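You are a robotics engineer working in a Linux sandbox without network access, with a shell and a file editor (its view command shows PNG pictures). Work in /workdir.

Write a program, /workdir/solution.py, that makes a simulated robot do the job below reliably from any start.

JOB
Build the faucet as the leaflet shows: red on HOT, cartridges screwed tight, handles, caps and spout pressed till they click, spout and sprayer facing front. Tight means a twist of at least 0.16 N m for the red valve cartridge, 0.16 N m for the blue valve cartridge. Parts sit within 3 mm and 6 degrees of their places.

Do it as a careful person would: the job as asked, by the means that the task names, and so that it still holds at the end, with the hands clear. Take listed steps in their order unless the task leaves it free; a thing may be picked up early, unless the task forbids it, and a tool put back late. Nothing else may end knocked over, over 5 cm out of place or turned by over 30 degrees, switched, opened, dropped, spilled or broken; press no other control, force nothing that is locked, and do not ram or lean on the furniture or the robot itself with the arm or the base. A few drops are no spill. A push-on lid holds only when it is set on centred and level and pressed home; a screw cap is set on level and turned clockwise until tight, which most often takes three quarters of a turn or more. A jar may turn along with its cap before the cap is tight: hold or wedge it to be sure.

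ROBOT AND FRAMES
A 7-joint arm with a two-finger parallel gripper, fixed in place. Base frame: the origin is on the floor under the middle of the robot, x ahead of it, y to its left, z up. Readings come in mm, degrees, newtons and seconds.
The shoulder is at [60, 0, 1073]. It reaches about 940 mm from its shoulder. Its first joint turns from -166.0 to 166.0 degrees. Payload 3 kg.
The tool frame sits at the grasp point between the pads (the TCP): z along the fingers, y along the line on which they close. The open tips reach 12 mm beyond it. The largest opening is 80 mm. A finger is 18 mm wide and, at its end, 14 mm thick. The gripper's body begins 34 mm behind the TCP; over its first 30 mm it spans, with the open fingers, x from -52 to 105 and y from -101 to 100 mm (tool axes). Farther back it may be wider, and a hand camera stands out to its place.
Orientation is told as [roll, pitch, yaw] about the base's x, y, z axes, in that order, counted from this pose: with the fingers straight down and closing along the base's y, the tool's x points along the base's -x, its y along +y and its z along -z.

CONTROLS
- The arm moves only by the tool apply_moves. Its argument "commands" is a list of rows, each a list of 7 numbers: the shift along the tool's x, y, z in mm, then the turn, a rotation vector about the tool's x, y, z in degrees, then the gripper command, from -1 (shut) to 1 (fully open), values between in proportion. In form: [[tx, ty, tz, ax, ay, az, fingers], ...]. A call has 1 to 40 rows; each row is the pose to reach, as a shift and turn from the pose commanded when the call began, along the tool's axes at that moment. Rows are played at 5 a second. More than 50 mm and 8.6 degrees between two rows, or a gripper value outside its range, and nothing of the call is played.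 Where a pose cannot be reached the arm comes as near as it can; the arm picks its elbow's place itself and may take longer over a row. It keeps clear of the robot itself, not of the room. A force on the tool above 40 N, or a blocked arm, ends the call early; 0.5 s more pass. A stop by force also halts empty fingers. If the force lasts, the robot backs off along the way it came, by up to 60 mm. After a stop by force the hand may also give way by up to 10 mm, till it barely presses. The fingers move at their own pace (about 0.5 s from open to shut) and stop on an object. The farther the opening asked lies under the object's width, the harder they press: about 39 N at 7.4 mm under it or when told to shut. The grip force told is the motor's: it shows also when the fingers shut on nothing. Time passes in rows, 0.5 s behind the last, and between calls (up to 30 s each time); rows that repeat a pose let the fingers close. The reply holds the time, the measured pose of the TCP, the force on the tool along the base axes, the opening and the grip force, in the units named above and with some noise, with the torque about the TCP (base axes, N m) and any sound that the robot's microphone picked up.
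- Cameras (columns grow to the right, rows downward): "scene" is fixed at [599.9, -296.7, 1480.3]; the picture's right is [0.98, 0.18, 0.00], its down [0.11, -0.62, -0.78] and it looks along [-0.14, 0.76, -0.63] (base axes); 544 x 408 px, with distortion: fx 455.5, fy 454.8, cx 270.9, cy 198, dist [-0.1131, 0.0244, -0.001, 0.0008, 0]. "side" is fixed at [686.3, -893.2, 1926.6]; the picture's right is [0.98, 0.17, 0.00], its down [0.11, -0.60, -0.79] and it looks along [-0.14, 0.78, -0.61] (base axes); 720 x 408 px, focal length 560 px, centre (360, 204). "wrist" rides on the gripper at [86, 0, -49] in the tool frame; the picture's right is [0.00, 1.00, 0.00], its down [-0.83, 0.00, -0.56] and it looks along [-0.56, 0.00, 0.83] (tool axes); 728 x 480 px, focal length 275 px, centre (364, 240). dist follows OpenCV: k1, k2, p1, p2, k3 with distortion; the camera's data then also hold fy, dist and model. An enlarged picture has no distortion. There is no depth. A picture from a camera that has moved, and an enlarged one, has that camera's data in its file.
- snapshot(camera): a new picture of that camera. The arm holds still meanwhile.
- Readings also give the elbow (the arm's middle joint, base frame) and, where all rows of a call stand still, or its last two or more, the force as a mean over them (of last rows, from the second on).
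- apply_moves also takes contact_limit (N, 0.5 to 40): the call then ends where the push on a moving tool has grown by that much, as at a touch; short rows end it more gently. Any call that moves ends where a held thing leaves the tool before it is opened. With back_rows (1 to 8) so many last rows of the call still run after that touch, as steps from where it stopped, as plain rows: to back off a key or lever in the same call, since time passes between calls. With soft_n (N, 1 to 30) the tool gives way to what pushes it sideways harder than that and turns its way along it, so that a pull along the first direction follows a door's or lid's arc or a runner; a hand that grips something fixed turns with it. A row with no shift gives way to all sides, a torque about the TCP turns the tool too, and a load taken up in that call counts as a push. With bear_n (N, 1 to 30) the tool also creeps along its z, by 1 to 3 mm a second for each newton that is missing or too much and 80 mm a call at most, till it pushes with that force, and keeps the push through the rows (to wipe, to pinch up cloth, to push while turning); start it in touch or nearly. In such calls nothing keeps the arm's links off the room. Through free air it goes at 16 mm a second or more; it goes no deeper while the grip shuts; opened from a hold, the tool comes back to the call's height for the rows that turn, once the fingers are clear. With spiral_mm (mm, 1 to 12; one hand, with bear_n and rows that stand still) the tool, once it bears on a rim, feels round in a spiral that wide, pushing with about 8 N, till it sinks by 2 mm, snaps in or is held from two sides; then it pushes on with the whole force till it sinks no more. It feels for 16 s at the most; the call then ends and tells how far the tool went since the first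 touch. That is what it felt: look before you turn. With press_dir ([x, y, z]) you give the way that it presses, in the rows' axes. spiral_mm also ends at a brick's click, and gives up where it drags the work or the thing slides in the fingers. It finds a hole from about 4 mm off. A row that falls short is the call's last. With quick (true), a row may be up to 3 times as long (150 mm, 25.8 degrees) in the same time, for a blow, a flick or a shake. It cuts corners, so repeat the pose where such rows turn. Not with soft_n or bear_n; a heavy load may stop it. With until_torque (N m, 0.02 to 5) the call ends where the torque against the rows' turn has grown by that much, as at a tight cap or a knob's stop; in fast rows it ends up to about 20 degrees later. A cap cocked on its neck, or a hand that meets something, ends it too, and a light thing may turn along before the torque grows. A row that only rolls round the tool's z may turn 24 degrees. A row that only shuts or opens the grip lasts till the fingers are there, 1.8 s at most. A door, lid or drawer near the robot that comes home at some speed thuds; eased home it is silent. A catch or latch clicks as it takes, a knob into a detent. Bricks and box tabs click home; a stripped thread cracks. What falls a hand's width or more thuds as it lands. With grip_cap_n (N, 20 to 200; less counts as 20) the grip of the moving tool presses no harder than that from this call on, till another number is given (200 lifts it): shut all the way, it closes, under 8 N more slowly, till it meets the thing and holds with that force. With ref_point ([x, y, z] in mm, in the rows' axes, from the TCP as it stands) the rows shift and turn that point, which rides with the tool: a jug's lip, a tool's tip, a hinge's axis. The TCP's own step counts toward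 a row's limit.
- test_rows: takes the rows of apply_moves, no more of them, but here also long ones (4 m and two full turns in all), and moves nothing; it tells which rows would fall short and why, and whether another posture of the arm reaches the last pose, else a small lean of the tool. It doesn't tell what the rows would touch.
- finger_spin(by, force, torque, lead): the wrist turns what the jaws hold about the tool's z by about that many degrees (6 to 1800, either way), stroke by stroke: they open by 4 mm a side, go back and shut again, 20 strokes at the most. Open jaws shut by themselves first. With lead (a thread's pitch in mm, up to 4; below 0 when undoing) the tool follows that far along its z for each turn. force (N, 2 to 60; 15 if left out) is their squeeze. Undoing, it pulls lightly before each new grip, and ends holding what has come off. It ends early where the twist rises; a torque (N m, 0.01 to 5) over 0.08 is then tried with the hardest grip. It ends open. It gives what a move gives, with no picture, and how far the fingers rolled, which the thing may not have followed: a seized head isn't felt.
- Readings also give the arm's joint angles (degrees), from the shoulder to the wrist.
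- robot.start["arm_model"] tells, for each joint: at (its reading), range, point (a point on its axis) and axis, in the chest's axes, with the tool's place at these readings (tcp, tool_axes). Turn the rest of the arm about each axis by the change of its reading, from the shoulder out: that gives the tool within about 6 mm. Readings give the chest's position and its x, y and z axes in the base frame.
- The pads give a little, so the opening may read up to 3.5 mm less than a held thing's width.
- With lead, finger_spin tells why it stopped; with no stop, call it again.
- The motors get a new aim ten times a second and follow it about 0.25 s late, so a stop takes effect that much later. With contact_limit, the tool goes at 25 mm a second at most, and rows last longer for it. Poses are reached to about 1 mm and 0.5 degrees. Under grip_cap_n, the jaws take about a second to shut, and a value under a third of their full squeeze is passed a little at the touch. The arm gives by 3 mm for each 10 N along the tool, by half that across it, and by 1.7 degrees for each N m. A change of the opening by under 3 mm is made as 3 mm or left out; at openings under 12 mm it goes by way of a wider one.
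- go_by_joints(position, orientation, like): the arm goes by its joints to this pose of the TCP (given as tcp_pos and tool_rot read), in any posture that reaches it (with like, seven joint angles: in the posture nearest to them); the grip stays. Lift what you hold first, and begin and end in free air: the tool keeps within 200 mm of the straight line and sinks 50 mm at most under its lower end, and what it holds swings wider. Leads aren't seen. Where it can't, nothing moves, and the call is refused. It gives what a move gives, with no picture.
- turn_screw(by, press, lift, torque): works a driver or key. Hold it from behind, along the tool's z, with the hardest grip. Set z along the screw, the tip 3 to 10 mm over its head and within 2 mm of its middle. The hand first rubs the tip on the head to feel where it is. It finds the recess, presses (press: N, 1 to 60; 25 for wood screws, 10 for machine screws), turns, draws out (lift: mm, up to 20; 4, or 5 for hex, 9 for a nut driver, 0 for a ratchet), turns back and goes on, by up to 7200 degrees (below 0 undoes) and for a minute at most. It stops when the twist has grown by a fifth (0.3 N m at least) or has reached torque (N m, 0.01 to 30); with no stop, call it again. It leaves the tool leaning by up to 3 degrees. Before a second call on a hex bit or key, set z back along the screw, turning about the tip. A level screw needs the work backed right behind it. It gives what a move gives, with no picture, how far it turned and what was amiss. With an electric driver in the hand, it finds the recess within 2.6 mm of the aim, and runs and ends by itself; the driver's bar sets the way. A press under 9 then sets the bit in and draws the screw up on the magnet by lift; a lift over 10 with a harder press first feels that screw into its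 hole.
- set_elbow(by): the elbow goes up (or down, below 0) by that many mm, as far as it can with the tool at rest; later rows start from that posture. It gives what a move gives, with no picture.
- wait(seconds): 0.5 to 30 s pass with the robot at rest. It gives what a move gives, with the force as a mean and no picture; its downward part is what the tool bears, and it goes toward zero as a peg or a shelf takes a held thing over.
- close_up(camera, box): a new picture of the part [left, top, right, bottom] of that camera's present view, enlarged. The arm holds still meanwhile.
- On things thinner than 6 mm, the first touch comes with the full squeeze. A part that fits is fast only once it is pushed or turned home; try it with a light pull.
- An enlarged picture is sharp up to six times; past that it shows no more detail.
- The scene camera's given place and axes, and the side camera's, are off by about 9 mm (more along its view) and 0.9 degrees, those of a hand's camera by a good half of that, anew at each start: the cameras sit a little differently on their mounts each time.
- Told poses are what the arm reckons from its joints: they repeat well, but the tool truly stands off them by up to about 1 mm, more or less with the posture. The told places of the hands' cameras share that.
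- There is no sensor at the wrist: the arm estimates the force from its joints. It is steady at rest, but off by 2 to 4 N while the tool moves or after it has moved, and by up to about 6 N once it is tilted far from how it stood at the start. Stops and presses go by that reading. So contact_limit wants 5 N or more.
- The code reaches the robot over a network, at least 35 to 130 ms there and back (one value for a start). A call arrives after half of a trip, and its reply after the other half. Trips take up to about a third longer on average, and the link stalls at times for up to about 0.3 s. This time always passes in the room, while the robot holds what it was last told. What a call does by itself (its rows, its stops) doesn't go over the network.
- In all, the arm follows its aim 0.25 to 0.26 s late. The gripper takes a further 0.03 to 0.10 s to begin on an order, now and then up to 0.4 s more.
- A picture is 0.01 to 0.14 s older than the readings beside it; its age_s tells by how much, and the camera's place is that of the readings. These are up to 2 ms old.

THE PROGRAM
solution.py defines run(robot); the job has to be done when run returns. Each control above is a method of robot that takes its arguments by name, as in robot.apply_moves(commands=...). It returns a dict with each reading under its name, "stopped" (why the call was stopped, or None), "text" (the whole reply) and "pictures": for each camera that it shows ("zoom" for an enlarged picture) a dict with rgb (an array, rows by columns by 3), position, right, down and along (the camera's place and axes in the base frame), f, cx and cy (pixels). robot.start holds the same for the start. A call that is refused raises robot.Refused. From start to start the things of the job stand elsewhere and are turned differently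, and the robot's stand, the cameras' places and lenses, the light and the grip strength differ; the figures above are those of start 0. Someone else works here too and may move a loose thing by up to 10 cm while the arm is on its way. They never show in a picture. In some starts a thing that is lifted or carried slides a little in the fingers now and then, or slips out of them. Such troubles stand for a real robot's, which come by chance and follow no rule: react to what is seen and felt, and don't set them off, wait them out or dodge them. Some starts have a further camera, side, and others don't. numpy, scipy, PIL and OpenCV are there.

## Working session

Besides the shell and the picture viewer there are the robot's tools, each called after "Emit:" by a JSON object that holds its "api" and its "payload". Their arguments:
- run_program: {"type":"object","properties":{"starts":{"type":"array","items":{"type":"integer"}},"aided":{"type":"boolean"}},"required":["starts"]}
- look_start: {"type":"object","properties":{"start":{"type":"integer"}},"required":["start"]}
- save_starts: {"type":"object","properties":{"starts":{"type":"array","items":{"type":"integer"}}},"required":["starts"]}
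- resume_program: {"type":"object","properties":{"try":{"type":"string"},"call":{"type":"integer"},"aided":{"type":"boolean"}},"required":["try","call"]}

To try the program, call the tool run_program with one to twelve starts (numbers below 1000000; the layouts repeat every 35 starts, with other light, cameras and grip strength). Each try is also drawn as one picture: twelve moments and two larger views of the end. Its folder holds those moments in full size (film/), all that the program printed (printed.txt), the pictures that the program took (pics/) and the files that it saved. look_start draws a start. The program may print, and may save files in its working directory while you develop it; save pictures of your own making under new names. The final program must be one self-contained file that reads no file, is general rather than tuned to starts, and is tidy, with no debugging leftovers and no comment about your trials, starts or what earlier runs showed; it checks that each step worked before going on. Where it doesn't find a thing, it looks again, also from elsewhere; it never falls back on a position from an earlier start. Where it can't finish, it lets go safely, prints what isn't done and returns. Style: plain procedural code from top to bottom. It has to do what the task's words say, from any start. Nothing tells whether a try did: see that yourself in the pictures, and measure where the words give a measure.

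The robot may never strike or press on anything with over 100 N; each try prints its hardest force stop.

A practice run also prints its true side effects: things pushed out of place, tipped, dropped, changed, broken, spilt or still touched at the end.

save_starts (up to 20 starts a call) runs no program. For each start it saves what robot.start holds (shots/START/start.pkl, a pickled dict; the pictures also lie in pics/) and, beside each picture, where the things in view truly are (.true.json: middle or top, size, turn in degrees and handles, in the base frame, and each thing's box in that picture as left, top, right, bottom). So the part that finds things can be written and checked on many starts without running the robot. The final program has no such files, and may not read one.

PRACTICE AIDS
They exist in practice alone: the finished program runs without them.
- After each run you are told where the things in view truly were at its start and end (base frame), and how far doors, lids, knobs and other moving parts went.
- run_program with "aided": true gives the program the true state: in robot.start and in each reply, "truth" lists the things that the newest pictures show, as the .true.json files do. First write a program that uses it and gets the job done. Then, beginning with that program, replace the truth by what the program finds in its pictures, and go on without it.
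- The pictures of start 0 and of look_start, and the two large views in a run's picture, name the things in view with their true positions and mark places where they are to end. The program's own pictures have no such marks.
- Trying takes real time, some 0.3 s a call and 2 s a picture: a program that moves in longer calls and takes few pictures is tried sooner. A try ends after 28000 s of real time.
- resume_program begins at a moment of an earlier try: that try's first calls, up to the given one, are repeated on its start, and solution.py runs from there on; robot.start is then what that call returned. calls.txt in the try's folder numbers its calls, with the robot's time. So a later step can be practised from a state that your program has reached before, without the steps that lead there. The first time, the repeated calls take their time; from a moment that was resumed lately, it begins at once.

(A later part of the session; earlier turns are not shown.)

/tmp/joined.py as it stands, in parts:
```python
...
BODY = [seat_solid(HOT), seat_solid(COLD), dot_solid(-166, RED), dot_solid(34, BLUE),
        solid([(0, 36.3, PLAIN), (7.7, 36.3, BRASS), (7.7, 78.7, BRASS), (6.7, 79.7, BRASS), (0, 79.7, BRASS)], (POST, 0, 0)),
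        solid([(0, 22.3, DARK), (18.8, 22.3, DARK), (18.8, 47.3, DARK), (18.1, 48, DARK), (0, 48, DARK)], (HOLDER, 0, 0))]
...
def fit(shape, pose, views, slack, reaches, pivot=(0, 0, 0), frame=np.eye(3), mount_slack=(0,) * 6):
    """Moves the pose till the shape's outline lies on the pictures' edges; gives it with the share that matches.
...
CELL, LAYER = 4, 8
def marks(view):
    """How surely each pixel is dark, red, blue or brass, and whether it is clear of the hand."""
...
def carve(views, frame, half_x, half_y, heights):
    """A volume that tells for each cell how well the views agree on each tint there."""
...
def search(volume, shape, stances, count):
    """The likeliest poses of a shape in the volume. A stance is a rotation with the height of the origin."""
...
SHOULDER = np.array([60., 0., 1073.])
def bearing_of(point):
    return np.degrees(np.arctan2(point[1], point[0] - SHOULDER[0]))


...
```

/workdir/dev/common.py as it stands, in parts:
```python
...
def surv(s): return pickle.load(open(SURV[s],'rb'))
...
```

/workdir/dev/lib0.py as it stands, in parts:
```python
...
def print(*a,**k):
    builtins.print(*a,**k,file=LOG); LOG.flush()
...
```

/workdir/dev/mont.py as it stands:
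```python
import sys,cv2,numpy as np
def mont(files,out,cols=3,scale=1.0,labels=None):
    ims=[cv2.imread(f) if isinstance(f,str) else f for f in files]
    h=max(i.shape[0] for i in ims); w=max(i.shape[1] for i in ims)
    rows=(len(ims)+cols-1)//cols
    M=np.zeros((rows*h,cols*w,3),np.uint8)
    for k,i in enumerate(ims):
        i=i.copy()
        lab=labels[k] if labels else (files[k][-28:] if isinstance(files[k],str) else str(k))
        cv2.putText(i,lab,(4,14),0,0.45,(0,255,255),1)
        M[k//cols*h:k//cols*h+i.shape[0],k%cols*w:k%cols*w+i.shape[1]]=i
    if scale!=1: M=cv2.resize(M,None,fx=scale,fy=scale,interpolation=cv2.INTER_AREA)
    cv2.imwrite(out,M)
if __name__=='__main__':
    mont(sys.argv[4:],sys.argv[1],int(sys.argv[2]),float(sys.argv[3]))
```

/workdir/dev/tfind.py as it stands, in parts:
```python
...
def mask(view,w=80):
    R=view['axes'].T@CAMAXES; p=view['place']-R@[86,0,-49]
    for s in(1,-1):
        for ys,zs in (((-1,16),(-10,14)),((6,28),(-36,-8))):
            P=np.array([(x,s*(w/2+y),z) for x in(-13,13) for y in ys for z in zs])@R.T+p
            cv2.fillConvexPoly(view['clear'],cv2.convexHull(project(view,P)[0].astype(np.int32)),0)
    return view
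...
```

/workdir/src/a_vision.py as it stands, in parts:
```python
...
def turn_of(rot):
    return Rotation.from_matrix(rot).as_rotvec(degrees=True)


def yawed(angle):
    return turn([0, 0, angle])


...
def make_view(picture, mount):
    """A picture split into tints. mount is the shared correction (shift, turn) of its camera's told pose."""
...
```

```bash
cd /workdir; ls; ls src dev; cat src/a_vision.py
```

```text
dev
pics
runs
shots
solution.py
src
start0
dev:
ba0.py
ba1.py
ba2.py
ba3.py
common.py
e1.py
e10.py
e2.py
e3.py
e4.py
e5.py
e6.py
e7.py
e8.py
e9.py
geo.py
last.py
lib0.py
mont.py
reach.py
summ.py
summ.txt
tfind.py
vis.py

src:
a_vision.py
b_find.py
c_plan.py
"""Builds the faucet kit: finds the parts with the hand camera, then fits them in the leaflet's order.

Lengths are in mm and angles in degrees. A pose is a pair (position, rotation matrix).
"""
import cv2
import numpy as np
from scipy.spatial.transform import Rotation


UP = np.array([0., 0., 1.])
DARK, RED, BLUE, BRASS, PLAIN = range(5)


class Trouble(Exception):
    """A step did not come out as it should."""


# ---------------------------------------------------------------- poses

def unit(v):
    return v / (np.linalg.norm(v, axis=-1, keepdims=True) + 1e-12)


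def turn(vector):
    return Rotation.from_rotvec(np.array(vector, float), degrees=True).as_matrix()


def turn_of(rot):
    return Rotation.from_matrix(rot).as_rotvec(degrees=True)


def yawed(angle):
    return turn([0, 0, angle])


def angle_between(a, b):
    return np.degrees(np.arccos(np.clip(unit(a) @ unit(b), -1, 1)))


def swing(a, b):
    """The shortest turn that takes direction a to direction b."""
    axis = np.cross(a, b)
    return turn(angle_between(a, b) * unit(axis if axis.any() else np.cross(a, [1, 2, 3])))


def chain(a, b):
    return a[0] + a[1] @ b[0], a[1] @ b[1]


def inverse(a):
    return -a[1].T @ a[0], a[1].T


def point_of(pose, point):
    return pose[0] + np.array(point, float) @ pose[1].T


def shifted(pose, by):
    return pose[0] + by, pose[1]


# ---------------------------------------------------------------- shapes of the kit

def solid(profile, at=(0, 0, 0), axis=(0, 0, 1)):
    """A solid of revolution from rows (radius, height, tint of the stretch that follows)."""
    profile = np.array(profile, float)
    low = profile[:, 1].min() - 1
    fill = np.zeros((int((profile[:, 1].max() - low + 2) * 4), int((profile[:, 0].max() + 2) * 4)), np.uint8)
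    cv2.fillPoly(fill, [np.round((profile[:, :2] - [0, low]) * 4).astype(np.int32)], 1)
    return dict(profile=profile, at=np.array(at, float), axes=swing(UP, np.array(axis, float)).T, low=low,
                fill=cv2.erode(fill, np.ones((3, 3), np.uint8)))


def cartridge_shape(tint):
    return [solid([(0, 0, BRASS), (8, 0, BRASS), (8.75, 1, BRASS), (8.75, 14.1, BRASS), (13.45, 14.1, BRASS),
                   (13.45, 25.9, tint), (13.3, 30.6, tint), (4.9, 30.8, BRASS), (4.9, 52.1, BRASS),
                   (3.9, 53.1, BRASS), (0, 53.1, BRASS)])]


def handle_shape(tint):
    return [solid([(0, 0, DARK), (13.6, 0, DARK), (13.6, 0.7, tint), (13.6, 7.3, DARK), (22.1, 14.4, DARK),
                   (22.1, 26.8, DARK), (18.5, 31.4, DARK), (16.5, 31.4, tint), (12.4, 31.4, DARK),
                   (4.1, 31.4, BRASS), (4.1, 38, BRASS), (3.1, 39, BRASS), (0, 39, BRASS)])]


def cap_shape(tint):
    return [solid([(0, 0, tint), (9.5, 0, tint), (9.5, 11, tint), (6.5, 12.8, tint), (3.2, 13.7, tint), (0, 14, tint)])]


def cover_shape():
    return [solid([(0, 0, DARK), (23.9, 0, DARK), (23.9, 2.5, DARK), (21.45, 6.6, DARK), (21.45, 28.2, DARK),
                   (17.8, 36.3, DARK), (0, 36.3, DARK)])]


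def collar_shape():
    return [solid([(0, 0, DARK), (21.9, 0, DARK), (21.9, 17.8, DARK), (0, 17.8, DARK)])]


def arc_point(angle):
    """A point on the middle line of the spout's bend, 0 at the stem and 180 at the nozzle."""
    return np.array([0, 58 * np.cos(np.radians(angle)) - 58, 151 + 58 * np.sin(np.radians(angle))])


def spout_shape():
    shape = [solid([(0, 0, DARK), (14.8, 0, DARK), (14.8, 50.7, DARK), (10.1, 54.7, DARK), (10.1, 151, PLAIN),
                    (0, 151, PLAIN)]),
             solid([(0, 113, DARK), (12.2, 113, DARK), (12.2, 137, DARK), (10.1, 137, DARK), (10.1, 151, PLAIN),
                    (0, 151, PLAIN)], (0, -116, 0))]
    for angle in range(0, 180, 15):
        start, run = arc_point(angle), arc_point(angle + 15) - arc_point(angle)
        length = np.linalg.norm(run)
        shape.append(solid([(0, 0, PLAIN), (10.09, 0, PLAIN), (10.1, 0.01, DARK), (10.1, length, PLAIN),
                            (0, length, PLAIN)], start, run))
    return shape


def sprayer_shape():
    return [solid([(0, 0, DARK), (9.8, 0, DARK), (9.8, 23, DARK), (14.8, 23, DARK), (14.8, 32.4, DARK),
                   (12.4, 35.6, DARK), (13.3, 103.5, DARK), (10.3, 107.5, DARK), (0, 107.5, DARK)]),
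            solid([(0, 0, DARK), (10.7, 0, DARK), (14.6, 30.9, DARK), (12, 30.9, PLAIN), (0, 30.9, PLAIN)],
                  (0, 1.5, 102.6), (0, -0.962, -0.272))]


def seat_solid(x):
    return solid([(0, 36.3, PLAIN), (13.7, 36.3, BRASS), (13.7, 49.8, BRASS), (13, 50.5, BRASS), (10.4, 50.5, BRASS),
                  (9.7, 49.8, PLAIN), (9.7, 37.3, PLAIN), (0, 37.3, PLAIN)], (x, 0, 0))


def dot_solid(x, tint):
    return solid([(0, 21.3, PLAIN), (6, 21.3, PLAIN), (6, 22.3, PLAIN), (4.9, 22.3, tint), (0, 22.3, tint)], (x, -41.8, 0))


# The body's frame: origin under the middle of its slab, x from HOT to the sprayer's holder, y to its back.
HOT, POST, COLD, HOLDER = -135, -35, 65, 140
BODY = [seat_solid(HOT), seat_solid(COLD), dot_solid(-166, RED), dot_solid(34, BLUE),
        solid([(0, 36.3, PLAIN), (7.7, 36.3, BRASS), (7.7, 78.7, BRASS), (6.7, 79.7, BRASS), (0, 79.7, BRASS)], (POST, 0, 0)),
        solid([(0, 22.3, DARK), (18.8, 22.3, DARK), (18.8, 47.3, DARK), (18.1, 48, DARK), (0, 48, DARK)], (HOLDER, 0, 0))]


def skin(shape, inset=0.0, around=8, spacing=12):
    """Points just under a shape's surface, with their tints."""
    rows = []
    for piece in shape:
        for (r0, z0, tint), (r1, z1, _) in zip(piece['profile'], piece['profile'][1:]):
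            length = np.hypot(r1 - r0, z1 - z0)
            for share in np.linspace(0, 1, 2 + int(length / spacing)) if length > 1.5 else []:
                r = max(0, r0 + share * (r1 - r0) - inset * (z1 - z0) / length)
                z = z0 + share * (z1 - z0) + inset * (r1 - r0) / length
                a = np.arange(around) * 2 * np.pi / around
                ring = np.c_[r * np.cos(a), r * np.sin(a), z + 0 * a] @ piece['axes'] + piece['at']
                rows.append(np.c_[ring, tint + 0 * a])
    return np.unique(np.vstack(rows).round(1), axis=0)


def make_kind(name, shape, **sizes):
    return dict(name=name, shape=shape, skin=np.unique(skin(shape)[:, :3], axis=0), **sizes)


# middle: the point to grip; width: across it. The heights are those of the part's foot over the kit board:
# hover to aim from, entry where it first meets its mate, rest where it slides to, home where it ends.
def cartridge(name, tint):
    return make_kind(name, cartridge_shape(tint), round=True, middle=(0, 0, 24.5), width=27,
                     hover=63, entry=50.5, rest=41, home=36.5, joint='thread')


def handle(name, tint):
    return make_kind(name, handle_shape(tint), round=True, middle=(0, 0, 21), width=44,
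                     hover=105, entry=89.6, rest=74, home=72.5, joint='click')


def cap(name, tint):
    return make_kind(name, cap_shape(tint), round=True, middle=(0, 0, 6), width=19,
                     hover=123, entry=111.5, rest=106, home=104, joint='click')


COVER = make_kind('valve cover', cover_shape(), round=True, middle=(0, 0, 19), width=43,
                  hover=98, entry=67.5, rest=36.2, home=36.2, joint='loose')
COLLAR = make_kind('spout collar', collar_shape(), round=True, middle=(0, 0, 9), width=44,
                   hover=94, entry=79.7, rest=36.2, home=36.2, joint='loose')
SPOUT = make_kind('spout', spout_shape(), round=False, middle=(0, -40, 140), width=21,
                  hover=92, entry=79.7, rest=55.3, home=54, joint='click')
SPRAYER = make_kind('sprayer', sprayer_shape(), round=False, middle=(0, 0, 75), width=27,
                    hover=60, entry=48, rest=22.3, home=22.3, joint='loose')

STEPS = [(cartridge('red cartridge', RED), HOT), (cartridge('blue cartridge', BLUE), COLD),
         (COVER, HOT), (COVER, COLD),
         (handle('red handle', RED), HOT), (handle('blue handle', BLUE), COLD),
         (cap('red cap', RED), HOT), (cap('blue cap', BLUE), COLD),
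         (COLLAR, POST), (SPOUT, POST), (SPRAYER, HOLDER)]


# ---------------------------------------------------------------- fitting outlines to pictures

def make_view(picture, mount):
    """A picture split into tints. mount is the shared correction (shift, turn) of its camera's told pose."""
    rgb = picture['rgb'].astype(np.float32)
    red, green, blue = np.log(rgb + 16).transpose(2, 0, 1)
    tints = np.dstack([-(red + green + blue) / 3, red - green, blue - red, green - blue])
    return dict(rgb=cv2.GaussianBlur(rgb, (0, 0), 0.6), tints=tints, blurred={}, clear=np.ones(red.shape, np.uint8),
                mount=mount, place=np.array(picture['position'], float), f=picture['f'],
                axes=np.array([picture['right'], picture['down'], picture['along']], float),
                middle=np.array([picture['cx'], picture['cy']]))


def camera(view):
    return view['place'] + view['mount'][:3] @ view['axes'], turn(view['mount'][3:]) @ view['axes']


def project(view, points):
    eye, axes = camera(view)
    q = (points - eye) @ axes.T
    depth = np.maximum(q[..., 2], 1.0)
    return q[..., :2] / depth[..., None] * view['f'] + view['middle'], depth


def in_sight(view, pixels):
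    height, width = view['clear'].shape
    inside = (pixels > 3).all(-1) & (pixels < [width - 4, height - 4]).all(-1)
    inside[inside] = view['clear'][pixels[inside][:, 1].astype(int), pixels[inside][:, 0].astype(int)] > 0
    return inside


def solid_edges(piece, eye):
    """Rows (point, direction along the edge, direction off the surface, tint) of a solid's rims and silhouettes."""
    eye = piece['axes'] @ (eye - piece['at'])
    corners, tint = piece['profile'][:, :2], piece['profile'][:-1, 2]
    runs = np.diff(corners, axis=0)
    lengths = np.linalg.norm(runs, axis=1)
    runs = runs / lengths[:, None]
    normals = runs[:, ::-1] * [1, -1]
    distance, bearing = np.hypot(eye[0], eye[1]), np.arctan2(eye[1], eye[0])
    rows = []
    for i, (r, z) in enumerate(corners[:-1]):
        if i and r > 0:
            a = np.linspace(0, 2 * np.pi, int(16 + 2 * round(r)), endpoint=False)
            c, s, o = np.cos(a), np.sin(a), np.zeros_like(a)
            facing = [normals[k, 0] * (distance * np.cos(a - bearing) - r) + normals[k, 1] * (eye[2] - z) > 0
                      for k in (i - 1, i)]
            convex = runs[i - 1] @ normals[i] > 0
            for k, sign in ((0, 1), (1, -1)):
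                out, up = sign * runs[i - 1 + k]
                shows = facing[k] & np.where(facing[1 - k], tint[i] != tint[i - 1], convex)
                rows.append(np.array([r * c, r * s, z + o, -s, c, o, out * c, out * s, up + o, tint[i - 1 + k] + o]).T[shows])
        if normals[i, 0] > 0.3 and lengths[i] > 1.9:
            count = max(1, int(lengths[i] / 2 + 0.3))
            rs, zs = (corners[i] + np.outer((np.arange(count) + 0.5) / count * lengths[i], runs[i])).T
            cosine = (rs - normals[i, 1] * (eye[2] - zs) / normals[i, 0]) / distance
            for sign in (1, -1):
                a = bearing + sign * np.arccos(np.clip(cosine, -1, 1))
                c, s, o = np.cos(a), np.sin(a), np.zeros_like(a)
                rows.append(np.array([rs * c, rs * s, zs, runs[i, 0] * c, runs[i, 0] * s, runs[i, 1] + o, normals[i, 0] * c,
                                      normals[i, 0] * s, normals[i, 1] + o, tint[i] + o]).T[abs(cosine) < 1])
    rows = np.vstack(rows)
    rows[:, :9] = (rows[:, :9].reshape(-1, 3, 3) @ piece['axes']).reshape(-1, 9)
    rows[:, :3] += piece['at']
    return rows[rows[:, 9] != PLAIN]


def hidden(shape, points, eye):
    """Which points the shape hides from the eye."""
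    steps = np.r_[np.arange(1, 12, 0.75), np.arange(12, 70, 2.5), np.arange(70, 240 if len(shape) > 9 else 0, 6)]
    rays = points[:, None] + unit(eye - points)[:, None] * steps[:, None]
    hit = np.zeros(len(points), bool)
    for piece in shape:
        q = (rays - piece['at']) @ piece['axes'].T
        row = np.clip((q[..., 2] - piece['low']) * 4 + 0.5, 0, piece['fill'].shape[0] - 1).astype(int)
        column = np.minimum(np.hypot(q[..., 0], q[..., 1]) * 4 + 0.5, piece['fill'].shape[1] - 1).astype(int)
        hit |= piece['fill'][row, column].any(1)
    return hit


def outline(shape, pose, view):
    """The shape's visible edge points with their pixels, outward directions, mm per pixel and tints."""
    eye = point_of(inverse(pose), camera(view)[0])
    rows = np.vstack([solid_edges(piece, eye) for piece in shape])
    rows = rows[in_sight(view, project(view, point_of(pose, rows[:, :3]))[0])]
    rows = rows[~hidden(shape, rows[:, :3], eye)]
    points = point_of(pose, rows[:, :3] + 0.05 * np.array([0 * rows[:, :3], rows[:, 3:6], rows[:, 6:9]]))
    (pixels, along, off), depth = project(view, points)
    normals = unit(along - pixels)[:, ::-1] * [1, -1]
    normals *= np.sign((normals * (off - pixels)).sum(1))[:, None]
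    return points[0], pixels, normals, depth[0] / view['f'], rows[:, 9].astype(int)


def sample(image, pixels, normals, offsets):
    at = (pixels[:, None] - 0.5 + normals[:, None] * offsets[..., None]).astype(np.float32)
    return cv2.remap(image, at[..., 0], at[..., 1], cv2.INTER_LINEAR, borderMode=cv2.BORDER_REPLICATE)


def find_edges(view, pixels, normals, tint, reach):
    """How many pixels along each normal the tint falls off, and how clearly."""
    step = max(0.7, reach / 10)
    level = int(round(np.log2(max(step, 1.0))))
    if level not in view['blurred']:
        view['blurred'][level] = cv2.GaussianBlur(view['tints'], (0, 0), 0.7 * 2 ** level)
    count = max(3, int(reach / step))
    offsets = np.arange(-count - 1, count + 2) * step
    each = np.arange(len(pixels))
    values = sample(view['blurred'][level], pixels, normals, np.r_[offsets[0] - step, offsets, offsets[-1] + step])
    drop = values[each, :-2, tint] - values[each, 2:, tint]
    peak = (drop[:, 1:-1] >= drop[:, :-2]) & (drop[:, 1:-1] >= drop[:, 2:])
    merit = np.minimum(drop, 0.25 + 0.2 * drop)[:, 1:-1] * peak * np.exp(-0.7 * (offsets[1:-1] / offsets[-2]) ** 2)
    best = merit.argmax(1) + 1
    shift = offsets[best]
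    # Blur shifts an edge in the logarithmic tints, so its exact place is taken from the plain colours.
    for _ in range(2):
        colours = sample(view['rgb'], pixels, normals, shift[:, None] + np.linspace(-2, 2, 9))
        contrast = colours[:, 0] - colours[:, -1]
        inside = ((colours - colours[:, -1:]) * contrast[:, None]).sum(2) / ((contrast ** 2).sum(1)[:, None] + 1)
        shift = shift + 0.5 * (np.clip(inside, 0, 1).sum(1) - 4.5)
    return shift, np.clip((drop[each, best] - 0.03) / 0.12, 0, 1) * (merit.max(1) > 0)


def fit(shape, pose, views, slack, reaches, pivot=(0, 0, 0), frame=np.eye(3), mount_slack=(0,) * 6):
    """Moves the pose till the shape's outline lies on the pictures' edges; gives it with the share that matches.

    slack is how unsure the pose is: three shifts and three turns about the pivot, along the frame's axes.
    With mount_slack the mount of the views' camera is fitted too.
    """
    slack = np.r_[slack, mount_slack] + 1e-9
    pivot = np.array(pivot, float)
    centre, rot, moved, score = point_of(pose, pivot), pose[1], np.zeros(12), 0
    for reach in reaches:
        rows = []
        for view in views:
            points, pixels, normals, scale, tint = outline(shape, (centre - rot @ pivot, rot), view)
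            if len(points) < 8:
                continue
            shift, trust = find_edges(view, pixels, normals, tint, reach / np.median(scale))
            eye, axes = camera(view)
            seen = np.c_[normals, -(normals * (pixels - view['middle'])).sum(1) / view['f']]
            push = seen @ axes
            rows.append(np.c_[push @ frame, np.radians(np.cross(points - centre, push) @ frame), -seen,
                              np.radians(np.cross((points - eye) @ axes.T, seen)), shift * scale, trust, scale])
        if not rows:
            return pose, 0
        rows = np.vstack(rows)
        slope, (miss, trust, scale) = rows[:, :12] * slack, rows[:, 12:].T
        step = np.zeros(12)
        for spread in (0.6, 0.6, 0.6, 0.3, 0.3, 0.3, 0.3):
            weight = 4 * trust / (1 + scale ** 2) / (1 + ((miss - slope @ step) / (reach * spread)) ** 2) ** 2
            step = np.linalg.solve((slope.T * weight) @ slope + np.eye(12), (slope.T * weight) @ miss - moved)
        score = np.mean(trust * (abs(miss - slope @ step) < np.hypot(0.5, 0.6 * scale)))
        moved, step = moved + step, step * slack
        centre, rot = centre + frame @ step[:3], turn(frame @ step[3:6]) @ rot
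        views[0]['mount'] += step[6:]
    return (centre - rot @ pivot, rot), score
```

```bash
cd /workdir; cat src/b_find.py; echo ------; cat src/c_plan.py; echo ------; cat dev/common.py; echo ------; cat dev/tfind.py
```

```text
# ---------------------------------------------------------------- finding things in a set of views

CELL, LAYER = 4, 8


def marks(view):
    """How surely each pixel is dark, red, blue or brass, and whether it is clear of the hand."""
    tints = cv2.GaussianBlur(view['tints'], (0, 0), 0.7)
    darkness = tints[..., DARK]
    ground = cv2.morphologyEx(cv2.medianBlur(darkness, 5), cv2.MORPH_OPEN, np.ones((61, 61), np.uint8))
    excess = tints - np.median(tints[darkness < np.percentile(darkness, 40)], 0)
    excess[..., DARK] = darkness - ground
    excess[..., RED] -= 0.7 * np.maximum(excess[..., BRASS], 0)
    sure = np.clip((excess - [0.35, 0.15, 0.2, 0.3]) / [0.4, 0.25, 0.25, 0.25], 0, 1)
    return (sure * view['clear'][..., None]).astype(np.float32), view['clear'].astype(np.float32)


def grid(frame, half_x, half_y, z):
    x, y = np.meshgrid(np.arange(-half_x, half_x, CELL), np.arange(-half_y, half_y, CELL), indexing='ij')
    return point_of(frame, np.dstack([x, y, z + 0 * x]))


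def mosaic(views, images, points):
    """The mean over the views of what their (image, weight) pairs show at a grid of points."""
    total = count = 0
    for view, (image, weight) in zip(views, images):
        at = (project(view, points)[0] - 0.5).astype(np.float32)
        total = total + cv2.remap(image, at, None, cv2.INTER_LINEAR)
        count = count + cv2.remap(weight, at, None, cv2.INTER_LINEAR)[..., None]
    return total, count


def carve(views, frame, half_x, half_y, heights):
    """A volume that tells for each cell how well the views agree on each tint there."""
    images = [marks(view) for view in views]
    points = np.array([grid(frame, half_x, half_y, z) for z in heights])
    layers = [mosaic(views, images, layer) for layer in points]
    cells = np.array([(total / np.maximum(count, 2)) ** 2 for total, count in layers])
    return dict(cells=cells, points=points, frame=frame, bottom=heights[0])


def search(volume, shape, stances, count):
    """The likeliest poses of a shape in the volume. A stance is a rotation with the height of the origin."""
    rows = skin(shape, 3, 4, 25)
    rows = rows[rows[:, 3] != PLAIN]
    tints = rows[:, 3].astype(int)
    shares = (1 / np.bincount(tints)[tints] / len(set(tints))).astype(np.float32)
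    centre = rows[:, :3].mean(0) * [1, 1, 0] + [0, 0, (rows[:, 2].min() + rows[:, 2].max()) / 2]
    pad = int(np.linalg.norm(rows[:, :3] - centre, axis=1).max() / CELL) + 2
    cells = {tint: np.pad(volume['cells'][..., tint], ((0, 0), (pad, pad), (pad, pad))) for tint in set(tints)}
    layers, width, depth = volume['cells'].shape[:3]
    peaks = []
    for rot, height in stances:
        offsets = np.round(((rows[:, :3] - centre) @ rot.T)[:, :2] / CELL).astype(int) + pad
        levels = np.clip(np.round((rows[:, :3] @ rot[2] + height - volume['bottom']) / LAYER), 0, layers - 1).astype(int)
        score = sum(share * cells[tint][level, i:i + width, j:j + depth]
                    for share, tint, level, (i, j) in zip(shares, tints, levels, offsets))
        score = cv2.GaussianBlur(score, (0, 0), 0.8)
        for _ in range(count):
            i, j = np.unravel_index(score.argmax(), score.shape)
            turned = volume['frame'][1] @ rot
            place = volume['points'][0, i, j] + UP * (height - volume['bottom']) - (turned @ centre) * [1, 1, 0]
            peaks.append((score[i, j], (place, turned), place + turned @ centre))
            score[max(0, i - 8):i + 9, max(0, j - 8):j + 9] = 0
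    chosen = []
    for score, pose, middle in sorted(peaks, key=lambda peak: -peak[0]):
        alike = [angle_between(pose[1][:, 1], other[1][:, 1]) + angle_between(pose[1][:, 2], other[1][:, 2]) < 30
                 for other, near in chosen if np.linalg.norm(middle - near) < 25]
        if score > 0.1 and not any(alike) and len(alike) < 4 and len(chosen) < count:
            chosen.append((pose, middle))
    return [pose for pose, _ in chosen]


def find_body(views, frame):
    """The faucet body's pose, or None."""
    volume = carve(views, frame, 520, 320, np.arange(-16, 112, LAYER))
    stances = [(yawed(yaw), height) for yaw in range(0, 360, 4) for height in (-24, -8, 8, 24)]
    fits = [fit(BODY, pose, views, (8, 8, 8, 0, 0, 3), (14, 10, 7, 5, 4), (0, 0, 40))
            for pose in search(volume, BODY, stances, 4)]
    pose, score = max(fits, key=lambda found: found[1], default=(None, 0))
    return pose if score > 0.15 else None


def find_board(views, body):
    """The pose of the kit board's top: its grey rectangle on the warmer table, y away from the robot."""
    images = [((view['tints'] - np.median(view['tints'], (0, 1))) * view['clear'][..., None], view['clear'])
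              for view in views]
    images = [(image.astype(np.float32), weight.astype(np.float32)) for image, weight in images]
    best = (-1, None)
    for yaw in np.arange(-40, 40, 1.5):
        frame = (body[0], yawed(bearing_of(body[0]) - 90 + yaw))
        points = grid(frame, 600, 340, -4)
        total, count = mosaic(views, images, points)
        grey = total[..., BLUE] / np.maximum(count[..., 0], 0.1)
        score = 0
        for axis, half, length in ((0, 420, 330), (1, 165, 840)):
            rise = np.clip(np.roll(grey, -2, axis) - np.roll(grey, 2, axis), -0.04, 0.04)
            rise = cv2.blur(rise, (length // CELL, 1) if axis == 0 else (1, length // CELL)) * length
            score = score + np.roll(rise, half // CELL, axis) - np.roll(rise, -(half // CELL), axis)
        score[np.linalg.norm(points - body[0], axis=2) > 170] = -1
        if score.max() > best[0]:
            best = score.max(), (points[np.unravel_index(score.argmax(), score.shape)] + 4 * UP, frame[1])
    return best[1]


def stances_of(kind, upright):
    """The ways in which a kind of part may stand, or else lie."""
    yaws = range(0, 360, 30 if kind['round'] else 6)
    if upright:
        rots = [np.eye(3)] if kind['round'] else [yawed(yaw) for yaw in yaws]
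    elif kind['round']:
        rots = [yawed(yaw) @ turn([0, 90, 0]) for yaw in yaws] + [turn([180, 0, 0])]
    else:
        rots = [yawed(yaw) @ turn([0, side, 0]) for yaw in yaws for side in (90, -90)]
    return [(rot, -(kind['skin'] @ rot[2]).min() - 2) for rot in rots]


def nearest_views(views, point, count):
    seen = [view for view in views if in_sight(view, project(view, point[None])[0])[0]]
    return sorted(seen, key=lambda view: project(view, point)[1] / view['f'])[:count]


def refit(kind, pose, views, reaches):
    """Fits a loose part that may lean any way."""
    slack = (8, 8, 5, 12, 12, 12) if kind['round'] else (8, 8, 3, 3, 3, 10)
    return fit(kind['shape'], pose, views, slack, reaches, kind['middle'])


def find_parts(views, board, wanted, known):
    """Things (kind and pose) for as many of the wanted kinds as the views show, apart from the known blocks."""
    volume = carve(views, board, 540, 228, np.arange(-12, 228, LAYER))
    wanted, things = list(wanted), []
    blank(volume, known)
    for upright, enough in ((True, 0.6), (False, 0.6), (None, 0.33)):
        for kind in sorted(wanted, key=lambda each: (each['round'], each['shape'][0]['profile'][:, 2].max() == DARK)):
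            stances = [stance for way in (True, False) if upright in (way, None) for stance in stances_of(kind, way)]
            pose, score = None, enough
            for guess in search(volume, kind['shape'], stances, 4 if upright else 8):
                found = refit(kind, guess, nearest_views(views, point_of(guess, kind['middle']), 4), (12, 9, 6, 4, 3, 2.5))
                if found[1] > score:
                    pose, score = found
                if score > 0.72:
                    break
            if pose is not None:
                things.append(dict(kind=kind, pose=pose, score=score, how=upright))
                wanted.pop([each is kind for each in wanted].index(True))
                blank(volume, blocks_of(kind['shape'], pose))
    return things


def blank(volume, blocks):
    """Takes what the blocks explain out of the volume."""
    lit = volume['cells'].max(3) > 0.02
    lit[lit] = gaps(volume['points'][lit], blocks) < 7
    volume['cells'][lit] = 0
------
# ---------------------------------------------------------------- room for the hand

SHOULDER = np.array([60., 0., 1073.])


def bearing_of(point):
    return np.degrees(np.arctan2(point[1], point[0] - SHOULDER[0]))


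def block(pose, middle, half, radius=0):
    """An obstacle: a box whose upright edges are grown by a radius, so also a cylinder."""
    return np.r_[point_of(pose, middle), pose[1].ravel(), half, radius]


def blocks_of(shape, pose):
    blocks = []
    for piece in shape:
        radius, top = piece['profile'][:, :2].max(0)
        bottom = piece['profile'][:, 1].min()
        blocks.append(block(chain(pose, (piece['at'], piece['axes'].T)), (0, 0, (top + bottom) / 2),
                            (0, 0, (top - bottom) / 2), radius))
    return blocks


def gaps(points, blocks):
    """How far each point is from the nearest block, below 0 inside one."""
    blocks = np.array(blocks)
    out = abs((points - blocks[:, None, :3]) @ blocks[:, 3:12].reshape(-1, 3, 3)) - blocks[:, None, 12:15]
    flat = np.hypot(np.maximum(out[..., 0], 0), np.maximum(out[..., 1], 0))
    side = flat + np.minimum(np.maximum(out[..., 0], out[..., 1]), 0) - blocks[:, None, 15]
    return (np.hypot(np.maximum(side, 0), np.maximum(out[..., 2], 0)) + np.minimum(np.maximum(side, out[..., 2]), 0)).min(0)


def body_blocks(body):
    return [block(body, (0, 0, 11.2), (175, 55, 11.2)), block(body, (-35, 0, 29), (115, 16, 7.3), 15)] + blocks_of(BODY, body)
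------
import sys,pickle,glob,time,numpy as np,cv2
sys.path.insert(0,'/workdir/dev')
from mont import mont
def load(*names):
    src=''.join(open(f'/workdir/src/{n}.py').read()+'\n\n' for n in names) if names else ''.join(open(f).read()+'\n\n' for f in sorted(glob.glob('/workdir/src/[a-y]_*.py')))
    open('/tmp/joined.py','w').write(src)
    exec(compile(src,'/tmp/joined.py','exec'),sys._getframe(1).f_globals)
SURV={int(f.split('start')[1].split('/')[0]):f for f in sorted(glob.glob('/workdir/runs/*/survey.pkl'))}
def surv(s): return pickle.load(open(SURV[s],'rb'))
def draw(G,shape,pose,view,img):
    pts,px,nr,mm,t=G['outline'](shape,pose,view)
    for u,c in zip(px,t): cv2.circle(img,tuple(np.round((u-0.5)*8).astype(int)),7,[(0,255,0),(255,255,0),(0,255,255),(255,0,255)][c],-1,cv2.LINE_AA,3)
    return img
------
import sys; sys.path.insert(0,'/workdir/dev')
from common import *
load('a_vision','b_find','c_plan')
CAMAXES=np.array([[0,1,0],[-.827,0,-.562],[-.562,0,.827]])
def mask(view,w=80):
    R=view['axes'].T@CAMAXES; p=view['place']-R@[86,0,-49]
    for s in(1,-1):
        for ys,zs in (((-1,16),(-10,14)),((6,28),(-36,-8))):
            P=np.array([(x,s*(w/2+y),z) for x in(-13,13) for y in ys for z in zs])@R.T+p
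            cv2.fillConvexPoly(view['clear'],cv2.convexHull(project(view,P)[0].astype(np.int32)),0)
    return view
MID={'cartridge':(0,0,26.5),'handle':(0,0,19.5),'cap':(0,0,7),'cover':(0,0,18),'collar':(0,0,9),'spout':(0,-57.2,110),'sprayer':(0,-8.4,56.5)}
for s in (list(map(int,sys.argv[1:])) or SURV):
    o=surv(s); t0=time.time(); T=o['truth']
    b=[t for t in T if t['name']=='faucet body'][0]; bd=[t for t in T if t['name']=='gray kit board'][0]
    m=np.zeros(6); V=[mask(make_view(p,m)) for p in o['survey']]
    b0=bearing_of(V[1]['place'])
    body=find_body(V[:3],(SHOULDER*[1,1,0]+yawed(b0)@[620,0,750],yawed(b0-90)))
    e0=(body[0]-[*b['centre'][:2],752]).round(), round((turn_of(body[1])[2]-b['yaw']+180)%360-180)
    t1=time.time()
    body,sc=fit(BODY,body,[mask(make_view(c[1],m)) for c in o['cal']],[8,8,8,0,0,2],(12,10,8,5,3,2,1.2,1),mount_slack=[6,6,6,.6,.6,.6])
    board=find_board(V,body); t2=time.time()
    things=find_parts(V,board,[k for k,_ in STEPS],body_blocks(body))
    print(s,'body',*e0,'%.2f'%sc,'board',(board[0]-[*bd['centre'][:2],752]).round()[:2],round(turn_of(board[1])[2]-bd['yaw']),'n',len(things),'t %.1f %.1f %.1f'%(t1-t0,t2-t1,time.time()-t2))
    line=''
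    for th in things:
        n=th['kind']['name']; c=point_of(th['pose'],MID[n.split()[-1]])
        t=min([t for t in T if all(w in t['name'] for w in n.split()) and (n!='spout' or 'goose' in t['name'])],key=lambda t:np.linalg.norm(c-t['centre']))
        e=np.linalg.norm(c-t['centre']); dt=angle_between(th['pose'][1][:,2],UP)-t['tilt']; dy=0 if th['kind']['round'] else (np.degrees(np.arctan2(th['pose'][1][1,0],th['pose'][1][0,0]))-t['yaw']+180)%360-180
        if e>2.5 or abs(dt)>4 or abs(dy)>4 or th['score']<.65 or th['how']!=True: line+=' | %s e%.1f tilt %d%+.0f yaw%+.0f s%.2f %s'%(n,e,t['tilt'],dt,dy,th['score'],th['how'])
    if line: print('     ',line)
```

```bash
cd /workdir; cat > dev/t1.py <<'EOF'
import sys; sys.path.insert(0,'/workdir/dev')
from common import *
src=open('/workdir/dev/tfind.py').read().split('for s in (list')[0]
exec(src)
s=int(sys.argv[1]); o=surv(s); T=o['truth']
b=[t for t in T if t['name']=='faucet body'][0]; print(b['centre'],b['yaw'])
m=np.zeros(6); V=[mask(make_view(p,m)) for p in o['survey']]
b0=bearing_of(V[1]['place'])
frame=(SHOULDER*[1,1,0]+yawed(b0)@[620,0,750],yawed(b0-90))
vol=carve(V[:3],frame,520,320,np.arange(-16,112,LAYER))
print(vol['cells'].max((1,2)).round(2))
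st=[(yawed(yaw), height) for yaw in range(0, 360, 4) for height in (-24, -8, 8, 24)]
t=time.time();c=search(vol,BODY,st,4);print(time.time()-t)
for p in c:
    q,sc=fit(BODY, p, V[:3], (8, 8, 8, 0, 0, 3), (14, 10, 7, 5, 4), (0, 0, 40))
    print(p[0].round(),turn_of(p[1]).round(),q[0].round(),turn_of(q[1]).round(),sc)
ims=[]
for v,p in zip(V[:3],o['survey']):
    mk=marks(v)[0]
    ims.append(np.hstack([p['rgb'],(np.clip(np.dstack([mk[...,1]+mk[...,3],mk[...,3],mk[...,2]])+0.4*mk[...,:1],0,1)*255).astype(np.uint8)]))
cv2.imwrite('/tmp/m.png',np.vstack(ims)[...,::-1])
EOF
rm -f /tmp/m.png; python3 dev/t1.py 0
```

```text
[549.0, 473.0, 792.0] -46.0
[[1.   1.   1.   0.83]
 [1.   1.   1.   0.95]
 [1.   1.   1.   0.95]
 [1.   1.   1.   0.98]
 [1.   1.   1.   0.96]
 [1.   1.   1.   1.  ]
 [1.   1.   1.   1.  ]
 [1.   1.   1.   1.  ]
 [1.   1.   1.   1.  ]
 [1.   1.   1.   1.  ]
 [1.   1.   1.   1.  ]
 [1.   0.69 1.   1.  ]
 [1.   0.44 1.   1.  ]
 [1.   0.44 1.   0.44]
 [1.   0.44 1.   0.4 ]
 [1.   0.44 0.94 0.25]]
0.5082802772521973
[526. 567. 742.] [  0.   0. -66.] [518. 566. 749.] [ -0.  -0. -66.] 0.06587826806224055
[517. 549. 758.] [  0.   0. -66.] [512. 548. 762.] [ -0.  -0. -66.] 0.0704510217011836
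[481. 540. 726.] [  0.   0. -34.] [480. 533. 726.] [ -0.  -0. -36.] 0.08049799242507086
[535. 585. 726.] [  0.   0. -66.] [517. 574. 741.] [  0.   0. -66.] 0.061671696907266024
```

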